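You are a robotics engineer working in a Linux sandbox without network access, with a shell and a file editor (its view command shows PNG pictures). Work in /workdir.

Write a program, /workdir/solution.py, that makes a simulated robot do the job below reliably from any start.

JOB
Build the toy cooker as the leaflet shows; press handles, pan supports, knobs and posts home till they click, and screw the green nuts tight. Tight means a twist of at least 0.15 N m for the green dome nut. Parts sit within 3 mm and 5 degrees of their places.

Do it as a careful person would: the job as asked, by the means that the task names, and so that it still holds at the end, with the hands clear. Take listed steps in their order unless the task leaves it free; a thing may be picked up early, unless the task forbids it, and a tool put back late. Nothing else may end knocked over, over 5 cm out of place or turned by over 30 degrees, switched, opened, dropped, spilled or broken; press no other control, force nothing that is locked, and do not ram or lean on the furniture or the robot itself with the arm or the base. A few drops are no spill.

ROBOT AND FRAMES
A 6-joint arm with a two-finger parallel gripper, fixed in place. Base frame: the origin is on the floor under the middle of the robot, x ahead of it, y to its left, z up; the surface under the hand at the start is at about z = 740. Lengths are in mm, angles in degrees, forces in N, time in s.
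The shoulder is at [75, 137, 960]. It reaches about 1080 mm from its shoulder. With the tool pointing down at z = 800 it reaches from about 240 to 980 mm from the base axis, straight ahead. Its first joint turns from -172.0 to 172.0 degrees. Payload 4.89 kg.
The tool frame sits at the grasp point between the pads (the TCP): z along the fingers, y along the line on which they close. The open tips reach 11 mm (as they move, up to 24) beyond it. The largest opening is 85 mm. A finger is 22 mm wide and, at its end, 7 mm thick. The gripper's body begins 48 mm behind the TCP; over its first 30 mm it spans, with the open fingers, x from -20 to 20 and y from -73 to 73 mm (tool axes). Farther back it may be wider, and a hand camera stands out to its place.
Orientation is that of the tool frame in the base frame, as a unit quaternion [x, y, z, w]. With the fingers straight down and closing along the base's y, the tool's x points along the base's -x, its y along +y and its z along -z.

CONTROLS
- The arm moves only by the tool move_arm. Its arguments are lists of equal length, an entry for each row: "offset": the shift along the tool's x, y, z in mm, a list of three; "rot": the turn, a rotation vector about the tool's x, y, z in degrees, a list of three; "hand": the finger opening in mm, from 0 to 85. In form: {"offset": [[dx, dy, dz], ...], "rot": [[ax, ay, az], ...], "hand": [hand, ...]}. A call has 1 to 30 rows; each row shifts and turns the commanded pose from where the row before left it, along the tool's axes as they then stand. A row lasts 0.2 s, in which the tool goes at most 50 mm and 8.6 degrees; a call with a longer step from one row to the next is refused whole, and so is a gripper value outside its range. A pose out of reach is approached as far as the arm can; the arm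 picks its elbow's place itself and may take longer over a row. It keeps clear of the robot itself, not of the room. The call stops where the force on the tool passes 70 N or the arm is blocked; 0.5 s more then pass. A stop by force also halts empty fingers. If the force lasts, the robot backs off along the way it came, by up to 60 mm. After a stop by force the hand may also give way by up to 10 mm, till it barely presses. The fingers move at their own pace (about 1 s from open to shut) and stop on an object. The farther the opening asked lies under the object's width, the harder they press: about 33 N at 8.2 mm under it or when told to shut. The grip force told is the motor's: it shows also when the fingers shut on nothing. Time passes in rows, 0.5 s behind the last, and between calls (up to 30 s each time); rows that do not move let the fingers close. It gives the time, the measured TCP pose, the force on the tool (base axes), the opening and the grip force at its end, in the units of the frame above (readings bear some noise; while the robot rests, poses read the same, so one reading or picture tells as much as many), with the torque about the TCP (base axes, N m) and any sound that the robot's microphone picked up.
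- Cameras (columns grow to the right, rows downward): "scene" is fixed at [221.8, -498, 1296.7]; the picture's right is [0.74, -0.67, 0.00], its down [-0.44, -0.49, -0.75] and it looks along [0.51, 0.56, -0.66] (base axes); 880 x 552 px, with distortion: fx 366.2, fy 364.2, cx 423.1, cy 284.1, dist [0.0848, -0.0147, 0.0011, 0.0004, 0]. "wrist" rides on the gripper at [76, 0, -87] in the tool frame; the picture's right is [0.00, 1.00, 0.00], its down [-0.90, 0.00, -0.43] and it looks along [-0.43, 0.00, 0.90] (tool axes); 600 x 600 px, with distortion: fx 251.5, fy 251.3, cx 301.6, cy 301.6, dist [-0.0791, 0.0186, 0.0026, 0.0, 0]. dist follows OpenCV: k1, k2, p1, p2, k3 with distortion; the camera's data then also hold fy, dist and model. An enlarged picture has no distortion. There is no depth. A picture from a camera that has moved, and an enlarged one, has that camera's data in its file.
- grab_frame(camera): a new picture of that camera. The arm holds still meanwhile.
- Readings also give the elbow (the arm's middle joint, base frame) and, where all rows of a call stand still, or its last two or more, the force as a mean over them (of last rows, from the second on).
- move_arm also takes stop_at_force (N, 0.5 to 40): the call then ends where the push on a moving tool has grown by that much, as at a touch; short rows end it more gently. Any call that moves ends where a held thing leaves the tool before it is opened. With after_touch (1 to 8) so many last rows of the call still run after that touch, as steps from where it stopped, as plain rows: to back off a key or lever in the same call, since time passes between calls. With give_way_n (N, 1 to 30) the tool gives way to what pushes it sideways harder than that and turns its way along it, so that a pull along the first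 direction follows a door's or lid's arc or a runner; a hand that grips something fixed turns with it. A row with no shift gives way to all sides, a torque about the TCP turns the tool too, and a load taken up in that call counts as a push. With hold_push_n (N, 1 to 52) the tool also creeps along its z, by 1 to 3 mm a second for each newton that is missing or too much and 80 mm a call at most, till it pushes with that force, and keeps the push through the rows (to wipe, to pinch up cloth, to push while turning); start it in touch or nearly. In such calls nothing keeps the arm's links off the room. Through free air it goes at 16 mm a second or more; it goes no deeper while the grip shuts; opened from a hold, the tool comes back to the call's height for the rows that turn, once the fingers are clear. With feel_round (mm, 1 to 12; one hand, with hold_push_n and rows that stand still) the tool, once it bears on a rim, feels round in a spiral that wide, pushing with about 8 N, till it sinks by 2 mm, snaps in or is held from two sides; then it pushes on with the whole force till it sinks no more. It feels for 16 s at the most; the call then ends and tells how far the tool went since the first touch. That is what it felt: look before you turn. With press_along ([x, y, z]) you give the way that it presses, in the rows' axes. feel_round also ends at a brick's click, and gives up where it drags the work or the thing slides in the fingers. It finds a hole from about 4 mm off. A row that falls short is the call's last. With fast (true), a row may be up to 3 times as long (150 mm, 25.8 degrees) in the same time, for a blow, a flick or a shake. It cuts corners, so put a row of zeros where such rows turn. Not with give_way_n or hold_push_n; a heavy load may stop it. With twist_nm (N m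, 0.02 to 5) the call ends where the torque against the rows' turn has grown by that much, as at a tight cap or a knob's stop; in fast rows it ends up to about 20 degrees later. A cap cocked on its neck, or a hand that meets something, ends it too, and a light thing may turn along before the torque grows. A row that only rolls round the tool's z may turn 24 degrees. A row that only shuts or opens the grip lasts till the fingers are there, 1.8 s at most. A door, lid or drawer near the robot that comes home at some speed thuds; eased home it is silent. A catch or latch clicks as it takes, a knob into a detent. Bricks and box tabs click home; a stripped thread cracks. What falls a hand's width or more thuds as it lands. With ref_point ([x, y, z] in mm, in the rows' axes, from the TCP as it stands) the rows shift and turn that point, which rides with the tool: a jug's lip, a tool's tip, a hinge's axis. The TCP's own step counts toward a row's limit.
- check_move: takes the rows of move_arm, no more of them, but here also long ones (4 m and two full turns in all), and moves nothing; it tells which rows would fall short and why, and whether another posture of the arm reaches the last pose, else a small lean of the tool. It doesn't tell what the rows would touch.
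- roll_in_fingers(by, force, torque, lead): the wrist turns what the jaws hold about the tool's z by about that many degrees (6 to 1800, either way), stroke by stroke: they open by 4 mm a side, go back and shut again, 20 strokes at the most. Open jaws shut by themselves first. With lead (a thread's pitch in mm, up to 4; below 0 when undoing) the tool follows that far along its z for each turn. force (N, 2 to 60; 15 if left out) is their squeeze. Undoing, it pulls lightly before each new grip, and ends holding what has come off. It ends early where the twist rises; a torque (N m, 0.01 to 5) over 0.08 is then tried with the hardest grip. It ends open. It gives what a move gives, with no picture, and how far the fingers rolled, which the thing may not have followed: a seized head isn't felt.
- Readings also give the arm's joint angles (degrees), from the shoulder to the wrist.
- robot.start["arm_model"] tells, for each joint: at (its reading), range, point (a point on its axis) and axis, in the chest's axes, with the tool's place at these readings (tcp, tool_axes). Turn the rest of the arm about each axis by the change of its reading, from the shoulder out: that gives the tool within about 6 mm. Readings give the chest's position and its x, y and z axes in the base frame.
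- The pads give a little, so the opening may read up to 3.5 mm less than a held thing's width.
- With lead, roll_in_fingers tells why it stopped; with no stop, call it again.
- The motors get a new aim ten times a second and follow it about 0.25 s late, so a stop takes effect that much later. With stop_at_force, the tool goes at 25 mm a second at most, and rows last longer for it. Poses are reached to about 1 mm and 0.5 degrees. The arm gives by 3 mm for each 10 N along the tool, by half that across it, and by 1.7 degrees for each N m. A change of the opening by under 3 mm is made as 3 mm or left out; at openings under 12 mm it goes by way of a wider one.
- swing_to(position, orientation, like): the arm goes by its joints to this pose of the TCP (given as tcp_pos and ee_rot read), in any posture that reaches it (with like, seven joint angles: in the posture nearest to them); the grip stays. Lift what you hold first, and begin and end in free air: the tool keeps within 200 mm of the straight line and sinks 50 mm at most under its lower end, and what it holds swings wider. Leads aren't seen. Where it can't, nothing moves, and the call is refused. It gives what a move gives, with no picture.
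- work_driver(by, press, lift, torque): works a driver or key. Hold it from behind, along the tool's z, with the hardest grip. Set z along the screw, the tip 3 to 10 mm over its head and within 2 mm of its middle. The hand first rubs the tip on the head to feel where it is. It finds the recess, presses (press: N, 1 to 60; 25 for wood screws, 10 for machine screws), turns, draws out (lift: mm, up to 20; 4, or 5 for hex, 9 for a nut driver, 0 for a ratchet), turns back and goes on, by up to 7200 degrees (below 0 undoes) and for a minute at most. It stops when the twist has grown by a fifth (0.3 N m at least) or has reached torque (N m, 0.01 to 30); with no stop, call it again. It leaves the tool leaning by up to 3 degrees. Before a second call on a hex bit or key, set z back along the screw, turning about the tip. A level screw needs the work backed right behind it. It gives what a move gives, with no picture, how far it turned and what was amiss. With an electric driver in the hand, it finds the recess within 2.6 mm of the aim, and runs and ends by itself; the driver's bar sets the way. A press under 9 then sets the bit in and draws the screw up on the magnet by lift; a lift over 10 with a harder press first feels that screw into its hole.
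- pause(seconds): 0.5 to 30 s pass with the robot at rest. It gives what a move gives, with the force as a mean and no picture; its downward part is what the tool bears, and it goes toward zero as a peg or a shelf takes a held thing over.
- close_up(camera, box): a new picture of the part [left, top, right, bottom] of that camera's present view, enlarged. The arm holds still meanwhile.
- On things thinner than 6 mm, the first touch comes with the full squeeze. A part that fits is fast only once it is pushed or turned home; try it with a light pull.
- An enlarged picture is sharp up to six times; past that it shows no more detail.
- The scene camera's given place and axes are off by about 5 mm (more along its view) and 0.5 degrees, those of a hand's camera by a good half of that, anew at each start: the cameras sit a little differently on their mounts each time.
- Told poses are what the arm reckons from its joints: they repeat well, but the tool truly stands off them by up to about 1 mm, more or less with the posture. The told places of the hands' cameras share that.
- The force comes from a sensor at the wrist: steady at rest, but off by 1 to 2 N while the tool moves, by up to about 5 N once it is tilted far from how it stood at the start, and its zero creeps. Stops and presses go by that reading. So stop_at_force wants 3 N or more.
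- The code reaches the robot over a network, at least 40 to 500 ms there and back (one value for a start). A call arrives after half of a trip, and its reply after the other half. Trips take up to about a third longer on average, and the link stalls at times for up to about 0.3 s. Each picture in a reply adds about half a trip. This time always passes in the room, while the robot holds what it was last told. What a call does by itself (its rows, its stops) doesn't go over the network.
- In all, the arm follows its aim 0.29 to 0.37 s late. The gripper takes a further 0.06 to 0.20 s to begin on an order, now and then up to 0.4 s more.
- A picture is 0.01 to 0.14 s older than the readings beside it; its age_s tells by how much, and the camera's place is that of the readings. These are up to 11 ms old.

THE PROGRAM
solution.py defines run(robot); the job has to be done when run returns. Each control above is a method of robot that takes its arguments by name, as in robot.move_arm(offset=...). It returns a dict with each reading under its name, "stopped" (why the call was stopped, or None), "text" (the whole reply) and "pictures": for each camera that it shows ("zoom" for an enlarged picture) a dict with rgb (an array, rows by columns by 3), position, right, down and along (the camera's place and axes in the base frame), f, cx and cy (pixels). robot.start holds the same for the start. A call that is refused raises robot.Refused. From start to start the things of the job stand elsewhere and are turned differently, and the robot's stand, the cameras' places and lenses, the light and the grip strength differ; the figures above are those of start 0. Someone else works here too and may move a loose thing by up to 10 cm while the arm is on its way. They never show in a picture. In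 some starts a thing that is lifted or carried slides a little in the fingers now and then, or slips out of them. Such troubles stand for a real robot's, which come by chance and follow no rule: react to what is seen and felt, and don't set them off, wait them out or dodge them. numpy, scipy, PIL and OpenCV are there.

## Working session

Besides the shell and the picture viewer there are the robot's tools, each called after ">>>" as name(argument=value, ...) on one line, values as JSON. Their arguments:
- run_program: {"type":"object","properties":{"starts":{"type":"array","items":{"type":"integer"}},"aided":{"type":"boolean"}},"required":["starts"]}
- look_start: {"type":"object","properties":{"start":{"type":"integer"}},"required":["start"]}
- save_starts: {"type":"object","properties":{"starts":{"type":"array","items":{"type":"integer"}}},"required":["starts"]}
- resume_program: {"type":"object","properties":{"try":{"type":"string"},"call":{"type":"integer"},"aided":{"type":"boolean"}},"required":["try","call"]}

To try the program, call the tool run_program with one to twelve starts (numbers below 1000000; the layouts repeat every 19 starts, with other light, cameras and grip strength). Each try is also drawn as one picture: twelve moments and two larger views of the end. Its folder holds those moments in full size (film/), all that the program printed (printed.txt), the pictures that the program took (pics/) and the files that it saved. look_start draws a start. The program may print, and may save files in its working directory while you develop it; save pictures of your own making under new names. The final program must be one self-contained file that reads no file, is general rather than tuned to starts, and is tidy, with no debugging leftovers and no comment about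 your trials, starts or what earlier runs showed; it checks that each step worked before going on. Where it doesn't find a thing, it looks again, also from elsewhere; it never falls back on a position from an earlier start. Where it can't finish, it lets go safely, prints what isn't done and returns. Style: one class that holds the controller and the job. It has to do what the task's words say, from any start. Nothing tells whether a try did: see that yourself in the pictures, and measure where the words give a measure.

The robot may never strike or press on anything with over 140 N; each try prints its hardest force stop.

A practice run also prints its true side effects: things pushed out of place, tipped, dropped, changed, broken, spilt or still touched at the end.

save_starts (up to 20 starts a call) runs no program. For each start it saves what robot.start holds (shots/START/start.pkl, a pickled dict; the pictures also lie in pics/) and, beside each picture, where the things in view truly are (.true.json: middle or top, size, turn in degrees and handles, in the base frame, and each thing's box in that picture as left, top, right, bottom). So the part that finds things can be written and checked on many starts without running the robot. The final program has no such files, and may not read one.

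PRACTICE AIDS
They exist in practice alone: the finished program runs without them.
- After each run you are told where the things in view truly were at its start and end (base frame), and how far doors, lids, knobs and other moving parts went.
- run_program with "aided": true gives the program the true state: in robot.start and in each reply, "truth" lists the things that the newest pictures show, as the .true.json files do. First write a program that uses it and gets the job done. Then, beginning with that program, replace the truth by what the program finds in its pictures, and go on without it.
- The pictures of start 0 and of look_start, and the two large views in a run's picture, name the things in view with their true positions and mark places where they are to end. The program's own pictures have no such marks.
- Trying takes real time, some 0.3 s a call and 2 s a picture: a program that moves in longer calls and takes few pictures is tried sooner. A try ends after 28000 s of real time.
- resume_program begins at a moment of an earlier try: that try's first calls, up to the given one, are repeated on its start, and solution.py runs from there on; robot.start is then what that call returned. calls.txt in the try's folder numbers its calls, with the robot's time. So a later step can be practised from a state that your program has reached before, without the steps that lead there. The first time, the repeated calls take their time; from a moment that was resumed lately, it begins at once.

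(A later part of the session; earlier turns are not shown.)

>>> run_program(starts=[0,2,3,8,9,13,15,16])

```text
start 0: the program ran to its end; ended at 413 s after 206 calls; force stops 0; side effects: tc knob1 is still touched; picture: runs/013_start0/film.png
truly, at the start (base frame, mm): toy cooker body middle [676.0, -76.0, 779.0], turned -170.0 degrees; toy sink middle [742.0, 265.0, 756.0], turned -180.0 degrees; toy spout middle [518.0, -406.0, 748.0], turned -18.0 degrees; toy hob ring middle [527.0, 236.0, 745.0], turned -129.0 degrees; toy hob ring middle [874.0, 402.0, 745.0], turned 128.0 degrees; tiled back panel middle [604.0, -284.0, 788.0], turned -8.0 degrees; blue top rail middle [713.0, 104.0, 745.0], turned 8.0 degrees; red tap handle middle [583.0, -537.0, 749.0], turned 152.0 degrees; blue tap handle middle [704.0, 177.0, 749.0], turned 171.0 degrees; toy pan support middle [674.0, -479.0, 746.0], turned -21.0 degrees; toy cooker knob middle [826.0, 325.0, 749.0], turned 18.0 degrees; grooved post middle [597.0, -334.0, 807.0], turned -98.0 degrees; green dome nut middle [608.0, -425.0, 752.0], turned -90.0 degrees; toy pan support middle [771.0, -544.0, 746.0], turned -129.0 degrees; toy cooker knob middle [528.0, 320.0, 749.0], turned -115.0 degrees; grooved post middle [508.0, -321.0, 807.0], turned -98.0 degrees
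truly, at the end (base frame, mm): toy cooker body middle [676.0, -77.0, 779.0], turned -170.0 degrees; toy sink middle [754.0, -27.0, 798.0], turned -170.0 degrees; toy hob ring middle [646.0, -95.0, 805.0], turned -179.0 degrees; toy hob ring middle [572.0, -107.0, 805.0], turned 92.0 degrees; tiled back panel middle [604.0, -284.0, 788.0], turned -8.0 degrees; blue top rail middle [713.0, 104.0, 745.0], turned 8.0 degrees; red tap handle middle [806.0, -79.0, 809.0], turned 179.0 degrees; blue tap handle middle [722.0, -94.0, 809.0], turned 41.0 degrees; toy pan support middle [572.0, -107.0, 817.0], turned 10.0 degrees; toy cooker knob middle [633.0, -21.0, 809.0], turned -30.0 degrees; grooved post middle [597.0, -334.0, 807.0], turned -98.0 degrees; green dome nut middle [608.0, -425.0, 752.0], turned -90.0 degrees; toy pan support middle [645.0, -94.0, 817.0], turned -80.0 degrees; toy cooker knob middle [559.0, -35.0, 842.0], turned -170.0 degrees; grooved post middle [508.0, -321.0, 807.0], turned -98.0 degrees; green dome nut middle [837.0, -360.0, 752.0], turned 162.0 degrees
9 knob setback: the body is not where it was

start 2: the program ran to its end; ended at 924 s after 361 calls; force stops 0; side effects: none; picture: runs/013_start2/film.png
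truly, at the start (base frame, mm): toy cooker body middle [592.0, 20.0, 779.0], turned -90.0 degrees; toy sink middle [606.0, 429.0, 756.0], turned 60.0 degrees; toy spout middle [529.0, -426.0, 748.0], turned 118.0 degrees; toy hob ring middle [423.0, -26.0, 745.0], turned -149.0 degrees; toy hob ring middle [660.0, 540.0, 745.0], turned 134.0 degrees; tiled back panel middle [565.0, -210.0, 788.0], turned 0.0 degrees; blue top rail middle [552.0, 231.0, 745.0], turned -8.0 degrees; red tap handle middle [656.0, -390.0, 749.0], turned -125.0 degrees; blue tap handle middle [639.0, 315.0, 749.0], turned 92.0 degrees; toy pan support middle [764.0, -289.0, 746.0], turned 115.0 degrees; toy cooker knob middle [427.0, 62.0, 749.0], turned 32.0 degrees; grooved post middle [565.0, -260.0, 807.0], turned -90.0 degrees; green dome nut middle [765.0, -457.0, 752.0], turned -161.0 degrees; toy pan support middle [397.0, -128.0, 746.0], turned -111.0 degrees; toy cooker knob middle [505.0, 335.0, 749.0], turned 168.0 degrees; grooved post middle [475.0, -260.0, 807.0], turned -90.0 degrees
truly, at the end (base frame, mm): toy cooker body middle [592.0, 21.0, 779.0], turned -90.0 degrees; toy sink middle [557.0, 105.0, 798.0], turned -90.0 degrees; toy spout middle [599.0, 105.0, 821.0], turned -90.0 degrees; toy hob ring middle [604.0, -87.0, 805.0], turned 180.0 degrees; toy hob ring middle [603.0, -13.0, 805.0], turned 89.0 degrees; tiled back panel middle [636.0, 33.0, 834.0], turned -86.0 degrees; blue top rail middle [670.0, 21.0, 895.0], turned -90.0 degrees; red tap handle middle [616.0, 149.0, 809.0], turned -33.0 degrees; blue tap handle middle [617.0, 63.0, 809.0], turned 31.0 degrees; toy pan support middle [604.0, -12.0, 817.0], turned 90.0 degrees; toy cooker knob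 middle [530.0, -88.0, 809.0], turned 16.0 degrees; grooved post middle [670.0, -111.0, 846.0], turned -90.0 degrees; green dome nut middle [669.0, 153.0, 915.0], turned -105.0 degrees; toy pan support middle [604.0, -87.0, 817.0], turned -90.0 degrees; toy cooker knob middle [530.0, -13.0, 809.0], turned 121.0 degrees; grooved post middle [669.0, 153.0, 846.0], turned 90.0 degrees

start 3: the program ran to its end; ended at 977 s after 373 calls; force stops 0; side effects: none; picture: runs/013_start3/film.png
truly, at the start (base frame, mm): toy cooker body middle [722.0, -45.0, 779.0], turned -87.0 degrees; toy sink middle [882.0, 4.0, 756.0], turned -112.0 degrees; toy spout middle [551.0, -92.0, 748.0], turned 62.0 degrees; toy hob ring middle [767.0, 359.0, 745.0], turned -82.0 degrees; toy hob ring middle [923.0, 283.0, 745.0], turned -160.0 degrees; tiled back panel middle [731.0, -248.0, 788.0], turned 4.0 degrees; blue top rail middle [687.0, 160.0, 745.0], turned 7.0 degrees; red tap handle middle [531.0, -318.0, 749.0], turned 127.0 degrees; blue tap handle middle [675.0, 383.0, 749.0], turned 147.0 degrees; toy pan support middle [765.0, -497.0, 746.0], turned 162.0 degrees; toy cooker knob middle [657.0, 267.0, 749.0], turned 101.0 degrees; grooved post middle [734.0, -298.0, 807.0], turned -86.0 degrees; green dome nut middle [748.0, -389.0, 752.0], turned -58.0 degrees; toy pan support middle [564.0, -437.0, 746.0], turned 32.0 degrees; toy cooker knob middle [876.0, 178.0, 749.0], turned 151.0 degrees; grooved post middle [645.0, -304.0, 807.0], turned -86.0 degrees
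truly, at the end (base frame, mm): toy cooker body middle [721.0, -46.0, 779.0], turned -88.0 degrees; toy sink middle [683.0, 37.0, 798.0], turned 92.0 degrees; toy spout middle [727.0, 40.0, 822.0], turned -87.0 degrees; toy hob ring middle [734.0, -78.0, 805.0], turned -110.0 degrees; toy hob ring middle [738.0, -153.0, 805.0], turned 128.0 degrees; tiled back panel middle [799.0, -42.0, 844.0], turned -88.0 degrees; blue top rail middle [799.0, -43.0, 895.0], turned -87.0 degrees; red tap handle middle [741.0, 83.0, 809.0], turned -141.0 degrees; blue tap handle middle [744.0, -3.0, 809.0], turned 91.0 degrees; toy pan support middle [734.0, -78.0, 817.0], turned -177.0 degrees; toy cooker knob middle [660.0, -81.0, 809.0], turned 54.0 degrees; grooved post middle [804.0, -174.0, 846.0], turned -88.0 degrees; green dome nut middle [793.0, 89.0, 915.0], turned -13.0 degrees; toy pan support middle [737.0, -153.0, 817.0], turned 2.0 degrees; toy cooker knob middle [663.0, -156.0, 809.0], turned 124.0 degrees; grooved post middle [793.0, 89.0, 846.0], turned -87.0 degrees

start 8: the program ran to its end; ended at 1081 s after 404 calls; force stops 0; side effects: none; picture: runs/013_start8/film.png
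truly, at the start (base frame, mm): toy cooker body middle [774.0, -155.0, 779.0], turned -8.0 degrees; toy sink middle [886.0, 411.0, 756.0], turned -88.0 degrees; toy spout middle [929.0, -457.0, 748.0], turned -13.0 degrees; toy hob ring middle [865.0, 230.0, 745.0], turned 45.0 degrees; toy hob ring middle [672.0, 405.0, 745.0], turned 96.0 degrees; tiled back panel middle [776.0, -314.0, 788.0], turned 1.0 degrees; blue top rail middle [725.0, 112.0, 745.0], turned -8.0 degrees; red tap handle middle [591.0, -376.0, 749.0], turned 110.0 degrees; blue tap handle middle [1049.0, 294.0, 749.0], turned -105.0 degrees; toy pan support middle [673.0, -614.0, 746.0], turned -174.0 degrees; toy cooker knob middle [666.0, 12.0, 749.0], turned -153.0 degrees; grooved post middle [777.0, -364.0, 807.0], turned -89.0 degrees; green dome nut middle [910.0, -577.0, 752.0], turned -82.0 degrees; toy pan support middle [778.0, -523.0, 746.0], turned -3.0 degrees; toy cooker knob middle [701.0, 232.0, 749.0], turned -8.0 degrees; grooved post middle [687.0, -365.0, 807.0], turned -89.0 degrees
truly, at the end (base frame, mm): toy cooker body middle [773.0, -155.0, 779.0], turned -8.0 degrees; toy sink middle [684.0, -179.0, 798.0], turned 172.0 degrees; toy spout middle [691.0, -134.0, 822.0], turned -7.0 degrees; toy hob ring middle [807.0, -148.0, 805.0], turned 22.0 degrees; toy hob ring middle [881.0, -158.0, 805.0], turned 43.0 degrees; tiled back panel middle [783.0, -78.0, 844.0], turned -8.0 degrees; blue top rail middle [784.0, -78.0, 895.0], turned -8.0 degrees; red tap handle middle [650.0, -113.0, 809.0], turned 85.0 degrees; blue tap handle middle [735.0, -125.0, 809.0], turned -83.0 degrees; toy pan support middle [808.0, -148.0, 817.0], turned 172.0 degrees; toy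 cooker knob middle [797.0, -221.0, 809.0], turned -125.0 degrees; grooved post middle [915.0, -96.0, 846.0], turned -8.0 degrees; green dome nut middle [915.0, -96.0, 915.0], turned -52.0 degrees; toy pan support middle [882.0, -158.0, 817.0], turned -8.0 degrees; toy cooker knob middle [872.0, -232.0, 809.0], turned -70.0 degrees; grooved post middle [653.0, -60.0, 846.0], turned -8.0 degrees

start 9: the program ran to its end; ended at 962 s after 378 calls; force stops 0; side effects: none; picture: runs/013_start9/film.png
truly, at the start (base frame, mm): toy cooker body middle [765.0, 50.0, 779.0], turned -90.0 degrees; toy sink middle [803.0, 317.0, 756.0], turned 39.0 degrees; toy spout middle [590.0, -206.0, 748.0], turned -114.0 degrees; toy hob ring middle [636.0, 454.0, 745.0], turned 179.0 degrees; toy hob ring middle [929.0, 170.0, 745.0], turned 73.0 degrees; tiled back panel middle [775.0, -151.0, 788.0], turned 6.0 degrees; blue top rail middle [596.0, 154.0, 745.0], turned 101.0 degrees; red tap handle middle [710.0, -305.0, 749.0], turned 178.0 degrees; blue tap handle middle [719.0, 254.0, 749.0], turned -9.0 degrees; toy pan support middle [788.0, -378.0, 746.0], turned 176.0 degrees; toy cooker knob middle [886.0, 443.0, 749.0], turned 169.0 degrees; grooved post middle [779.0, -201.0, 807.0], turned -84.0 degrees; green dome nut middle [662.0, -282.0, 752.0], turned -47.0 degrees; toy pan support middle [950.0, -333.0, 746.0], turned -155.0 degrees; toy cooker knob middle [710.0, 405.0, 749.0], turned -80.0 degrees; grooved post middle [690.0, -210.0, 807.0], turned -84.0 degrees
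truly, at the end (base frame, mm): toy cooker body middle [762.0, 52.0, 779.0], turned -89.0 degrees; toy sink middle [726.0, 137.0, 798.0], turned 91.0 degrees; toy spout middle [770.0, 137.0, 822.0], turned -90.0 degrees; toy hob ring middle [775.0, 19.0, 805.0], turned 134.0 degrees; toy hob ring middle [776.0, -56.0, 805.0], turned 13.0 degrees; tiled back panel middle [839.0, 54.0, 844.0], turned -89.0 degrees; blue top rail middle [841.0, 52.0, 895.0], turned 91.0 degrees; red tap handle middle [785.0, 180.0, 809.0], turned -107.0 degrees; blue tap handle middle [786.0, 94.0, 809.0], turned 32.0 degrees; toy pan support middle [776.0, -56.0, 817.0], turned -179.0 degrees; toy cooker knob middle [700.0, 18.0, 809.0], turned 143.0 degrees; grooved post middle [842.0, -79.0, 846.0], turned -89.0 degrees; green dome nut middle [842.0, -79.0, 915.0], turned 1.0 degrees; toy pan support middle [774.0, 19.0, 817.0], turned -179.0 degrees; toy cooker knob middle [702.0, -57.0, 809.0], turned -111.0 degrees; grooved post middle [838.0, 185.0, 846.0], turned 91.0 degrees

start 13: the program ran to its end; ended at 943 s after 396 calls; force stops 0; side effects: none; picture: runs/013_start13/film.png
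truly, at the start (base frame, mm): toy cooker body middle [560.0, -157.0, 779.0], turned 152.0 degrees; toy sink middle [670.0, 308.0, 756.0], turned -81.0 degrees; toy spout middle [741.0, -582.0, 748.0], turned 76.0 degrees; toy hob ring middle [707.0, 164.0, 745.0], turned 77.0 degrees; toy hob ring middle [886.0, 243.0, 745.0], turned 60.0 degrees; tiled back panel middle [605.0, -365.0, 788.0], turned 0.0 degrees; blue top rail middle [607.0, 71.0, 745.0], turned 1.0 degrees; red tap handle middle [568.0, -663.0, 749.0], turned 51.0 degrees; blue tap handle middle [588.0, 241.0, 749.0], turned 107.0 degrees; toy pan support middle [563.0, -545.0, 746.0], turned 47.0 degrees; toy cooker knob middle [638.0, 214.0, 749.0], turned 73.0 degrees; grooved post middle [605.0, -415.0, 807.0], turned -90.0 degrees; green dome nut middle [664.0, -489.0, 752.0], turned 47.0 degrees; toy pan support middle [852.0, -472.0, 746.0], turned -4.0 degrees; toy cooker knob middle [434.0, 223.0, 749.0], turned -63.0 degrees; grooved post middle [515.0, -415.0, 807.0], turned -90.0 degrees
truly, at the end (base frame, mm): toy cooker body middle [559.0, -157.0, 779.0], turned 152.0 degrees; toy sink middle [651.0, -166.0, 798.0], turned 152.0 degrees; toy spout middle [630.0, -205.0, 822.0], turned 152.0 degrees; toy hob ring middle [458.0, -117.0, 805.0], turned 34.0 degrees; toy hob ring middle [525.0, -152.0, 805.0], turned 32.0 degrees; tiled back panel middle [523.0, -226.0, 844.0], turned -28.0 degrees; blue top rail middle [522.0, -226.0, 895.0], turned -28.0 degrees; red tap handle middle [661.0, -239.0, 809.0], turned 34.0 degrees; blue tap handle middle [585.0, -199.0, 809.0], turned 123.0 degrees; toy pan support middle [524.0, -152.0, 817.0], turned 62.0 degrees; toy cooker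 knob middle [492.0, -52.0, 809.0], turned 72.0 degrees; grooved post middle [406.0, -164.0, 846.0], turned -28.0 degrees; green dome nut middle [640.0, -287.0, 915.0], turned 78.0 degrees; toy pan support middle [458.0, -117.0, 817.0], turned -28.0 degrees; toy cooker knob middle [559.0, -87.0, 809.0], turned -58.0 degrees; grooved post middle [640.0, -287.0, 846.0], turned -28.0 degrees
12 panel setback: the panel is not where it was
trouble: moved panel [587.0, -366.0, 882.0] t 558.8

start 15: the program ran to its end; ended at 82 s after 36 calls; force stops 0; side effects: tc sink is still touched; picture: runs/013_start15/film.png
truly, at the start (base frame, mm): toy cooker body middle [609.0, -150.0, 779.0], turned -107.0 degrees; toy sink middle [730.0, 180.0, 756.0], turned -52.0 degrees; toy spout middle [540.0, -578.0, 748.0], turned -154.0 degrees; toy hob ring middle [601.0, 248.0, 745.0], turned 8.0 degrees; toy hob ring middle [798.0, -36.0, 745.0], turned 170.0 degrees; tiled back panel middle [670.0, -402.0, 788.0], turned -1.0 degrees; blue top rail middle [619.0, 85.0, 745.0], turned 2.0 degrees; red tap handle middle [494.0, -385.0, 749.0], turned 113.0 degrees; blue tap handle middle [821.0, 234.0, 749.0], turned 102.0 degrees; toy pan support middle [848.0, -673.0, 746.0], turned 9.0 degrees; toy cooker knob middle [936.0, 156.0, 749.0], turned 5.0 degrees; grooved post middle [668.0, -452.0, 807.0], turned -91.0 degrees; green dome nut middle [713.0, -646.0, 752.0], turned -105.0 degrees; toy pan support middle [885.0, -529.0, 746.0], turned 1.0 degrees; toy cooker knob middle [815.0, 165.0, 749.0], turned 110.0 degrees; grooved post middle [578.0, -450.0, 807.0], turned -91.0 degrees
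truly, at the end (base frame, mm): toy cooker body middle [545.0, -123.0, 779.0], turned -108.0 degrees; toy sink middle [599.0, -59.0, 838.0], turned -107.0 degrees; toy spout middle [540.0, -578.0, 748.0], turned -154.0 degrees; toy hob ring middle [601.0, 248.0, 745.0], turned 8.0 degrees; toy hob ring middle [798.0, -36.0, 745.0], turned 170.0 degrees; tiled back panel middle [670.0, -402.0, 788.0], turned -1.0 degrees; blue top rail middle [619.0, 85.0, 745.0], turned 2.0 degrees; red tap handle middle [494.0, -385.0, 749.0], turned 113.0 degrees; blue tap handle middle [821.0, 234.0, 749.0], turned 102.0 degrees; toy pan support middle [848.0, -673.0, 746.0], turned 9.0 degrees; toy cooker knob middle [936.0, 156.0, 749.0], turned 5.0 degrees; grooved post middle [668.0, -452.0, 807.0], turned -91.0 degrees; green dome nut middle [713.0, -646.0, 752.0], turned -105.0 degrees; toy pan support middle [885.0, -529.0, 746.0], turned 1.0 degrees; toy cooker knob middle [815.0, 165.0, 749.0], turned 110.0 degrees; grooved post middle [578.0, -450.0, 807.0], turned -91.0 degrees
0 sink setback: the body is not where it was

start 16: the program ran to its end; ended at 107 s after 50 calls; force stops 0; side effects: tc tap is still touched; picture: runs/013_start16/film.png
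truly, at the start (base frame, mm): toy cooker body middle [753.0, 16.0, 779.0], turned 12.0 degrees; toy sink middle [887.0, 336.0, 756.0], turned -113.0 degrees; toy spout middle [1058.0, -238.0, 748.0], turned -117.0 degrees; toy hob ring middle [621.0, 446.0, 745.0], turned -161.0 degrees; toy hob ring middle [716.0, 294.0, 745.0], turned 6.0 degrees; tiled back panel middle [813.0, -184.0, 788.0], turned -5.0 degrees; blue top rail middle [712.0, 209.0, 745.0], turned -173.0 degrees; red tap handle middle [887.0, -335.0, 749.0], turned 37.0 degrees; blue tap handle middle [940.0, 427.0, 749.0], turned 37.0 degrees; toy pan support middle [815.0, -352.0, 746.0], turned 92.0 degrees; toy cooker knob middle [571.0, 348.0, 749.0], turned -80.0 degrees; grooved post middle [809.0, -234.0, 807.0], turned -95.0 degrees; green dome nut middle [847.0, -541.0, 752.0], turned -119.0 degrees; toy pan support middle [689.0, -362.0, 746.0], turned 176.0 degrees; toy cooker knob middle [625.0, 324.0, 749.0], turned 129.0 degrees; grooved post middle [719.0, -227.0, 807.0], turned -95.0 degrees
truly, at the end (base frame, mm): toy cooker body middle [753.0, 16.0, 779.0], turned 12.0 degrees; toy spout middle [1054.0, -238.0, 777.0], turned -137.0 degrees; toy hob ring middle [716.0, 294.0, 745.0], turned 6.0 degrees; tiled back panel middle [813.0, -184.0, 788.0], turned -5.0 degrees; blue top rail middle [712.0, 209.0, 745.0], turned -173.0 degrees; red tap handle middle [887.0, -335.0, 749.0], turned 37.0 degrees; blue tap handle middle [940.0, 427.0, 749.0], turned 37.0 degrees; toy pan support middle [815.0, -352.0, 746.0], turned 92.0 degrees; grooved post middle [809.0, -234.0, 807.0], turned -95.0 degrees; green dome nut middle [847.0, -541.0, 752.0], turned -119.0 degrees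; toy pan support middle [689.0, -362.0, 746.0], turned 176.0 degrees; grooved post middle [719.0, -227.0, 807.0], turned -95.0 degrees; green dome nut middle [606.0, -142.0, 752.0], turned 158.0 degrees; parts block middle [811.0, -209.0, 750.0], turned -95.0 degrees; leaflet middle [1109.0, 37.0, 873.0], turned -90.0 degrees
1 spout setback: a pose is out of reach
```

```bash
cd /workdir && ls && wc -l src/*.py
```

```text
__pycache__
pics
runs
shots
solution.py
src
start0
w
   64 src/10_head.py
  195 src/20_shapes.py
  267 src/30_arm.py
  239 src/40_vision.py
  147 src/50_survey.py
  118 src/60_plan.py
  185 src/70_hands.py
   12 src/80_job.py
    6 src/dev_run1.py
   30 src/dev_run2.py
   27 src/dev_survey.py
   33 src/dev_tail.py
 1323 total
```

```bash
cd /workdir && cat src/10_head.py src/20_shapes.py
```

```text
"""Builds the toy cooker from its parts, as the leaflet shows.

Lengths are in mm and angles in degrees. A pose is a 4 x 4 matrix. A shape is a list of convex
solids, each given by its corners; the same shapes serve to find things in the hand camera's
pictures and to keep the hand clear of them.
"""
import itertools
from types import SimpleNamespace

import cv2
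import numpy as np
from scipy import ndimage
from scipy.optimize import least_squares
from scipy.spatial.transform import Rotation


def pose(x=0.0, y=0.0, z=0.0, yaw=0.0, pitch=0.0, roll=0.0):
    T = np.eye(4)
    T[:3, :3] = Rotation.from_euler("ZYX", [yaw, pitch, roll], degrees=True).as_matrix()
    T[:3, 3] = x, y, z
    return T


def twist(v):
    """The pose for a shift and a rotation vector."""
    T = np.eye(4)
    T[:3, :3] = cv2.Rodrigues(np.radians(np.asarray(v[3:], float)))[0]
    T[:3, 3] = v[:3]
    return T


def untwist(T):
    return np.r_[T[:3, 3], Rotation.from_matrix(T[:3, :3]).as_rotvec(degrees=True)]


def inverse(T):
    S = np.eye(4)
    S[:3, :3] = T[:3, :3].T
    S[:3, 3] = -T[:3, 3] @ T[:3, :3]
    return S


def carry(T, points):
    return np.asarray(points, float) @ T[:3, :3].T + T[:3, 3]


def shifted(T, shift):
    S = T.copy()
    S[:3, 3] += shift
    return S


def yaw_of(T):
    return np.degrees(np.arctan2(T[1, 0], T[0, 0]))


def apart(A, B):
    """Distance and angle between two poses."""
    v = untwist(inverse(A) @ B)
    return np.linalg.norm(v[:3]), np.linalg.norm(v[3:])


UP = np.array([0.0, 0.0, 1.0])
DOWN = pose(pitch=180)


# ---------------------------------------------------------------------------------------- shapes

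def box(x0, x1, y0, y1, z0, z1):
    return np.array(list(itertools.product((x0, x1), (y0, y1), (z0, z1))), float)


def slab(length, width, z0, z1, x=0.0, y=0.0):
    return box(x - length / 2, x + length / 2, y - width / 2, y + width / 2, z0, z1)


def lathe(profile, x=0.0, y=0.0, sides=36):
    a = np.arange(sides) * 2 * np.pi / sides
    return np.concatenate([np.c_[x + r * np.cos(a), y + r * np.sin(a), np.full(sides, z)]
                           for r, z in profile])


def rounded(length, width, radius, z):
    ring = lathe([(radius, z)], sides=32) @ pose(yaw=5.6)[:3, :3]
    return ring + np.sign(ring) * [length / 2 - radius, width / 2 - radius, 0]


def tube(path, radius):
    ball = lathe([(radius * np.cos(a), radius * np.sin(a)) for a in np.linspace(-1.4, 1.4, 9)],
                 sides=16)
    return [np.r_[ball + a, ball + b] for a, b in zip(path, path[1:])]


def solids(paint, *corner_sets, mark=False):
    """A mark is a flat patch on a surface, such as a dot or the mouth of a hole."""
    return [SimpleNamespace(corners=c, paint=paint, mark=mark) for c in corner_sets]


def spout_shape():
    quarter = np.linspace(0, np.pi / 2, 4)
    path = np.array([(0, 0, 31)]
                    + [(0, -14 * (1 - np.cos(a)), 41 + 14 * np.sin(a)) for a in quarter]
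                    + [(0, -26 - 8 * np.sin(a), 47 + 8 * np.cos(a)) for a in quarter])
    return (solids("wood", slab(12, 12, -14, 0))
            + solids("steel", lathe([(10.4, 0), (10.4, 5), (9.3, 7)]), lathe([(9.3, 0), (9.3, 31)]),
                     lathe([(5, 38), (5, 47)], y=-34), *tube(path, 5)))


PEGS = solids("wood", *[lathe([(4, 0), (4, 8.6), (2.7, 10)], x, y, 16)
                        for x, y in ((-128, 25), (-42, 25), (33, -62), (108, -62))],
              *[lathe(profile, x, 12, 20) for x in (33, 108)
                for profile in ([(7, 0), (7, 8), (5.5, 9.5)], [(4, 9), (4, 17.2), (2.7, 18.5)])])


def body_shape():
    dots = [lathe([(0.87 + 0.28 * i, 0)], x + 19.8 * np.cos(a), -62 + 19.8 * np.sin(a), sides=12)
            for x in (33, 108) for i, a in enumerate(np.radians(222 - 44 * np.arange(7)))]
    holes = [slab(82.8, 55.9, 0, 0, -85, -35), slab(12.6, 12.6, 0, 0, -85, 25),
             slab(16.6, 12.6, 0, 0, -132, 78), slab(16.6, 12.6, 0, 0, 132, 78)]
    return (solids("white", slab(300, 190, 0, 0), mark=True) + solids("hole", *holes, mark=True)
            + solids("red", *dots, mark=True) + PEGS)


def finger_tip(opening):
    """How far the finger tips reach beyond the TCP."""
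    return 11.0 + 0.935 * (np.sqrt(57.15 ** 2 - (opening / 2 - 4.9) ** 2) - 43.04)


def hand_shape(opening):
    """Fingers, links and palm, which the hand camera sees, then the housings behind them."""
    tip, half = finger_tip(opening), opening / 2
    pad = np.r_[box(-11, 11, half, half + 7, tip, tip),
                box(-11, 11, half, half + 13, tip - 20, tip - 38)]
    links = np.r_[box(-14, 14, half + 4, half + 22, tip - 38, tip - 38),
                  box(-20, 20, half + 2, half + 32, tip - 54, tip - 62),
                  box(-20, 20, 10, 45 + 0.65 * half, -75, -75)]
    return solids("dark", pad, pad * [1, -1, 1], links, links * [1, -1, 1],
                  box(-20, 20, -40, 40, -48, -78), lathe([(40, -78), (40, -200)], sides=12),
                  box(-62, 62, -20, 20, -85, -135),
                  carry(pose(76, 0, -87, pitch=-25.5), box(-18, 18, -20, 20, -32, 0)))


def grip(width, floor, yaw, lean=0.0, along=0.0, cost=0.0, skew=0.0):
    """A way to hold a thing that lies on the table. The tool leans about the line on which the
    fingers close, with the pads' lowest corner at the height floor, so far along the thing's x.
    If the fingers come askew (approach), they swing the thing into line (pose) as they close."""
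    side = np.sign(lean)
    T = (pose(side * 11 * (1 - abs(lean) / 45), 0, floor, pitch=180 + lean)
         @ pose(11 * side, 0, -finger_tip(width - 2)))
    span = (width + 22 * abs(np.sin(np.radians(skew)))) / np.cos(np.radians(skew))
    return SimpleNamespace(pose=pose(along, yaw=yaw) @ T, approach=pose(along, yaw=yaw + skew) @ T,
                           width=width, ajar=min(max(span + 14, 24), 85), lean=lean, skew=skew,
                           cost=cost)


def grips(width, floor, yaws=(0, 180), leans=(0, -12, 12, -21, 21, -28, 28, -34, 34, -42, 42), along=0.0,
          cost=0.0, skews=(0,)):
    return [grip(width, floor, yaw, lean, along, cost + abs(lean) / 2 + abs(skew) / 3, skew)
            for lean in leans for yaw in yaws for skew in skews]


def spout_grips():
    """The spout lies on its side, so the hand leans toward its tenon, and the other way when it
    sets it upright. The other grips serve to lay it elsewhere."""
    found = []
    for yaw, lean, cost in ((180, 45, 0), (180, 52, 1), (0, -45, 1), (0, -36, 2), (180, 58, 3)):
        corner = max(18.5, 22 * np.cos(np.radians(lean)) + 4) + 11 * (1 - abs(lean) / 45)
        found.append(grip(18.6, 2.0, yaw, lean, -corner, cost))
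    return (found + grips(18.6, 2.0, along=-17, cost=8, skews=(0, -15, 15))
            + grips(20, 2.0, along=-7, cost=9, skews=(-28, 28, -42, 42)))


def kind(shape, paint, turn, holds=(), entry=0.0, clicks=False, rests=(np.eye(4),), count=1):
    """turn: the smallest turn that leaves it looking the same (0 if round); holds: the grips for
    it; entry: how far over its seat it first meets it; rests: the ways it lies on the table."""
    radius = max(np.linalg.norm(s.corners, axis=1).max() for s in shape) + 10
    return SimpleNamespace(shape=shape, paint=paint, turn=turn, holds=holds, entry=entry,
                           clicks=clicks, rests=rests, count=count, radius=radius)


ANY_YAW = range(0, 360, 15)
HANDLE = lathe([(12, 0), (12, 15), (11.2, 17.2), (9, 18)])
DOME = [(13, 0)] + [(13 * np.cos(a), 12 + 13.5 * np.sin(a)) for a in np.linspace(0, 1.5, 7)]
SPOUT_RESTS = [pose(z=10.6, pitch=-3.3, roll=6 * s) @ pose(roll=90 * (s - 1)) @ pose(pitch=-90)
               for s in (1, -1)]
KINDS = {
    "body": kind(body_shape(), "white", 360, rests=(pose(z=60),)),
    "leaflet": kind(solids("white", carry(pose(pitch=-64), box(0, 297, -210, 210, 0, 0)), mark=True),
                    "white", 360),
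    "block": kind(solids("wood", slab(270, 90, 0, 20))
                  + solids("hole", slab(13.8, 13.8, 20, 20, 90, -25), mark=True), "wood", 360),
    "rail": kind(solids("blue", slab(300, 34, 0, 10))
                 + solids("hole", *[lathe([(3.6, 10)], x) for x in (-132, 132)], mark=True),
                 "blue", 180, grips(34, 2, (0,), along=-20) + grips(34, 2, (180,), along=20)
                 + [g for x in (-115, -70, 70, 115) for g in grips(34, 2, along=x, cost=abs(x) / 10)],
                 entry=19),
    "ring": kind(solids("red", lathe([(28, 0), (28, 9.2), (27.2, 10)]))
                 + solids("hole", lathe([(7.6, 10)]), mark=True),
                 "red", 0, grips(56, 2, ANY_YAW), entry=18.5, count=2),
    "sink": kind(solids("steel", np.r_[rounded(84, 57.8, 8, 32), rounded(84, 57.8, 8, 30),
                                       rounded(73, 52, 8, 0)])
                 + solids("hole", lathe([(7, 4.5)]), mark=True), "steel", 180,
                 grips(57.8, 22, skews=(0, -15, 15)), entry=18),
    "support": kind(solids("dark", lathe([(10.7, 0), (10.7, 11.5)]), slab(57.6, 5.6, 1, 12.8),
                           slab(5.6, 57.6, 1, 12.8)), "dark", 90,
                    grips(30, 3, range(45, 360, 90), (0,)) + grips(57.6, 2.5, range(0, 360, 90), cost=6)
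                    + grips(21.4, 7, range(45, 360, 90), (-34, 34, -40, 40), along=0, cost=12),
                    entry=8.5, clicks=True, count=2),
    "spout": kind(spout_shape(), "steel", 360, spout_grips(), entry=14, rests=SPOUT_RESTS),
    "knob": kind(solids("yellow", lathe([(14.8, 0), (14.8, 15.5), (12.5, 18)])), "yellow", 0,
                 grips(29.5, 3, ANY_YAW), entry=10, clicks=True, count=2),
    "red handle": kind(solids("red", HANDLE), "red", 0, grips(24, 3, ANY_YAW), entry=10, clicks=True),
    "blue handle": kind(solids("blue", HANDLE), "blue", 0, grips(24, 3, ANY_YAW), entry=10, clicks=True),
    "nut": kind(solids("green", lathe(DOME)), "green", 0, grips(26, 3, ANY_YAW), entry=9, count=2),
    "post": kind(solids("wood", slab(22, 6.6, 0, 90, y=-6.6), slab(22, 6.6, 0, 90, y=6.6),
                        slab(12, 8, 0, 90), slab(16, 12, -15, 0))
                 + solids("stud", lathe([(3, 90), (3, 108), (2, 109)])), "wood", 180, grips(20, 56),
                 entry=15, clicks=True, count=2),
    "panel": kind(solids("wood", slab(250, 5, 0, 88)), "wood", 180,
                  grips(5, 60, (0,), along=-20) + grips(5, 60, (180,), along=20), entry=90),
}

# The leaflet's steps: each part and its seat, from the middle of the body's top (x to the
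# cooker's right, y to its back).
STEPS = (("sink", pose(-85, -35, -18)), ("spout", pose(-85, 25)),
         ("red handle", pose(-128, 25)), ("blue handle", pose(-42, 25)),
         ("ring", pose(33, 12)), ("ring", pose(108, 12)),
         ("support", pose(33, 12, 10)), ("support", pose(108, 12, 10)),
         ("knob", pose(33, -62)), ("knob", pose(108, -62)),
         ("post", pose(-132, 78)), ("post", pose(132, 78)),
         ("panel", pose(0, 78)), ("rail", pose(0, 78, 90)),
         ("nut", pose(-132, 78, 100)), ("nut", pose(132, 78, 100)))
BEARERS = {"support": "ring", "rail": "panel", "nut": "rail"}
FIXTURES = ("body", "leaflet", "block")
LOOSE = ("rail", "ring", "sink", "support", "spout", "knob", "red handle", "blue handle", "nut")
RACKED = (("post", pose(-90, -25, 20, yaw=90)), ("post", pose(0, -25, 20, yaw=90)),
          ("panel", pose(0, 25, 4)))

# What a thing fills beyond the shape by which it is seen.
BULK = {
    "body": solids("white", slab(300, 190, -60, 0)) + PEGS,
    "leaflet": solids("white", np.r_[KINDS["leaflet"].shape[0].corners, box(150, 150, -210, 210, 0, 0)]),
}

# Colours are taken against the table's, as log red/green, log blue/green and log brightness.
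# For each paint: which pixels bear it, and the change of colour on entering it at an edge.
PAINTS = {
    "table": (lambda r, b, v: (abs(r) < 0.09) & (b < 0.09) & (b > -0.16), None),
    "white": (lambda r, b, v: (r + b > 0.17) & (abs(r - b) < 0.2) & (v > -0.15), (0.8, 0.8, 1.2)),
    "steel": (lambda r, b, v: (r + b > 0.14) & (abs(r - b) < 0.25) & (v > -0.6), (3.0, 3.0, 0.0)),
    "stud": (None, (-1.0, 2.0, 0.0)),
    "dark": (lambda r, b, v: (r + b > 0.12) & (abs(r - b) < 0.3) & (v < -0.3), (0.7, 0.7, -1.2)),
    "hole": (None, (0.0, 0.0, -2.5)),
    "wood": (lambda r, b, v: (r > 0.16) & (r < 0.55) & (b < -0.05) & (b > -0.6), (2.0, -1.5, 0.0)),
    "red": (lambda r, b, v: r > 0.6, (1.2, 0.0, 0.0)),
    "blue": (lambda r, b, v: (b > 0.3) & (r < -0.15), (-0.9, 1.1, 0.0)),
    "yellow": (lambda r, b, v: (b < -0.6) & (r > 0.08), (0.4, -0.9, 0.0)),
    "green": (lambda r, b, v: (r < -0.2) & (b < -0.17), (-1.3, -1.3, 0.0)),
}
```

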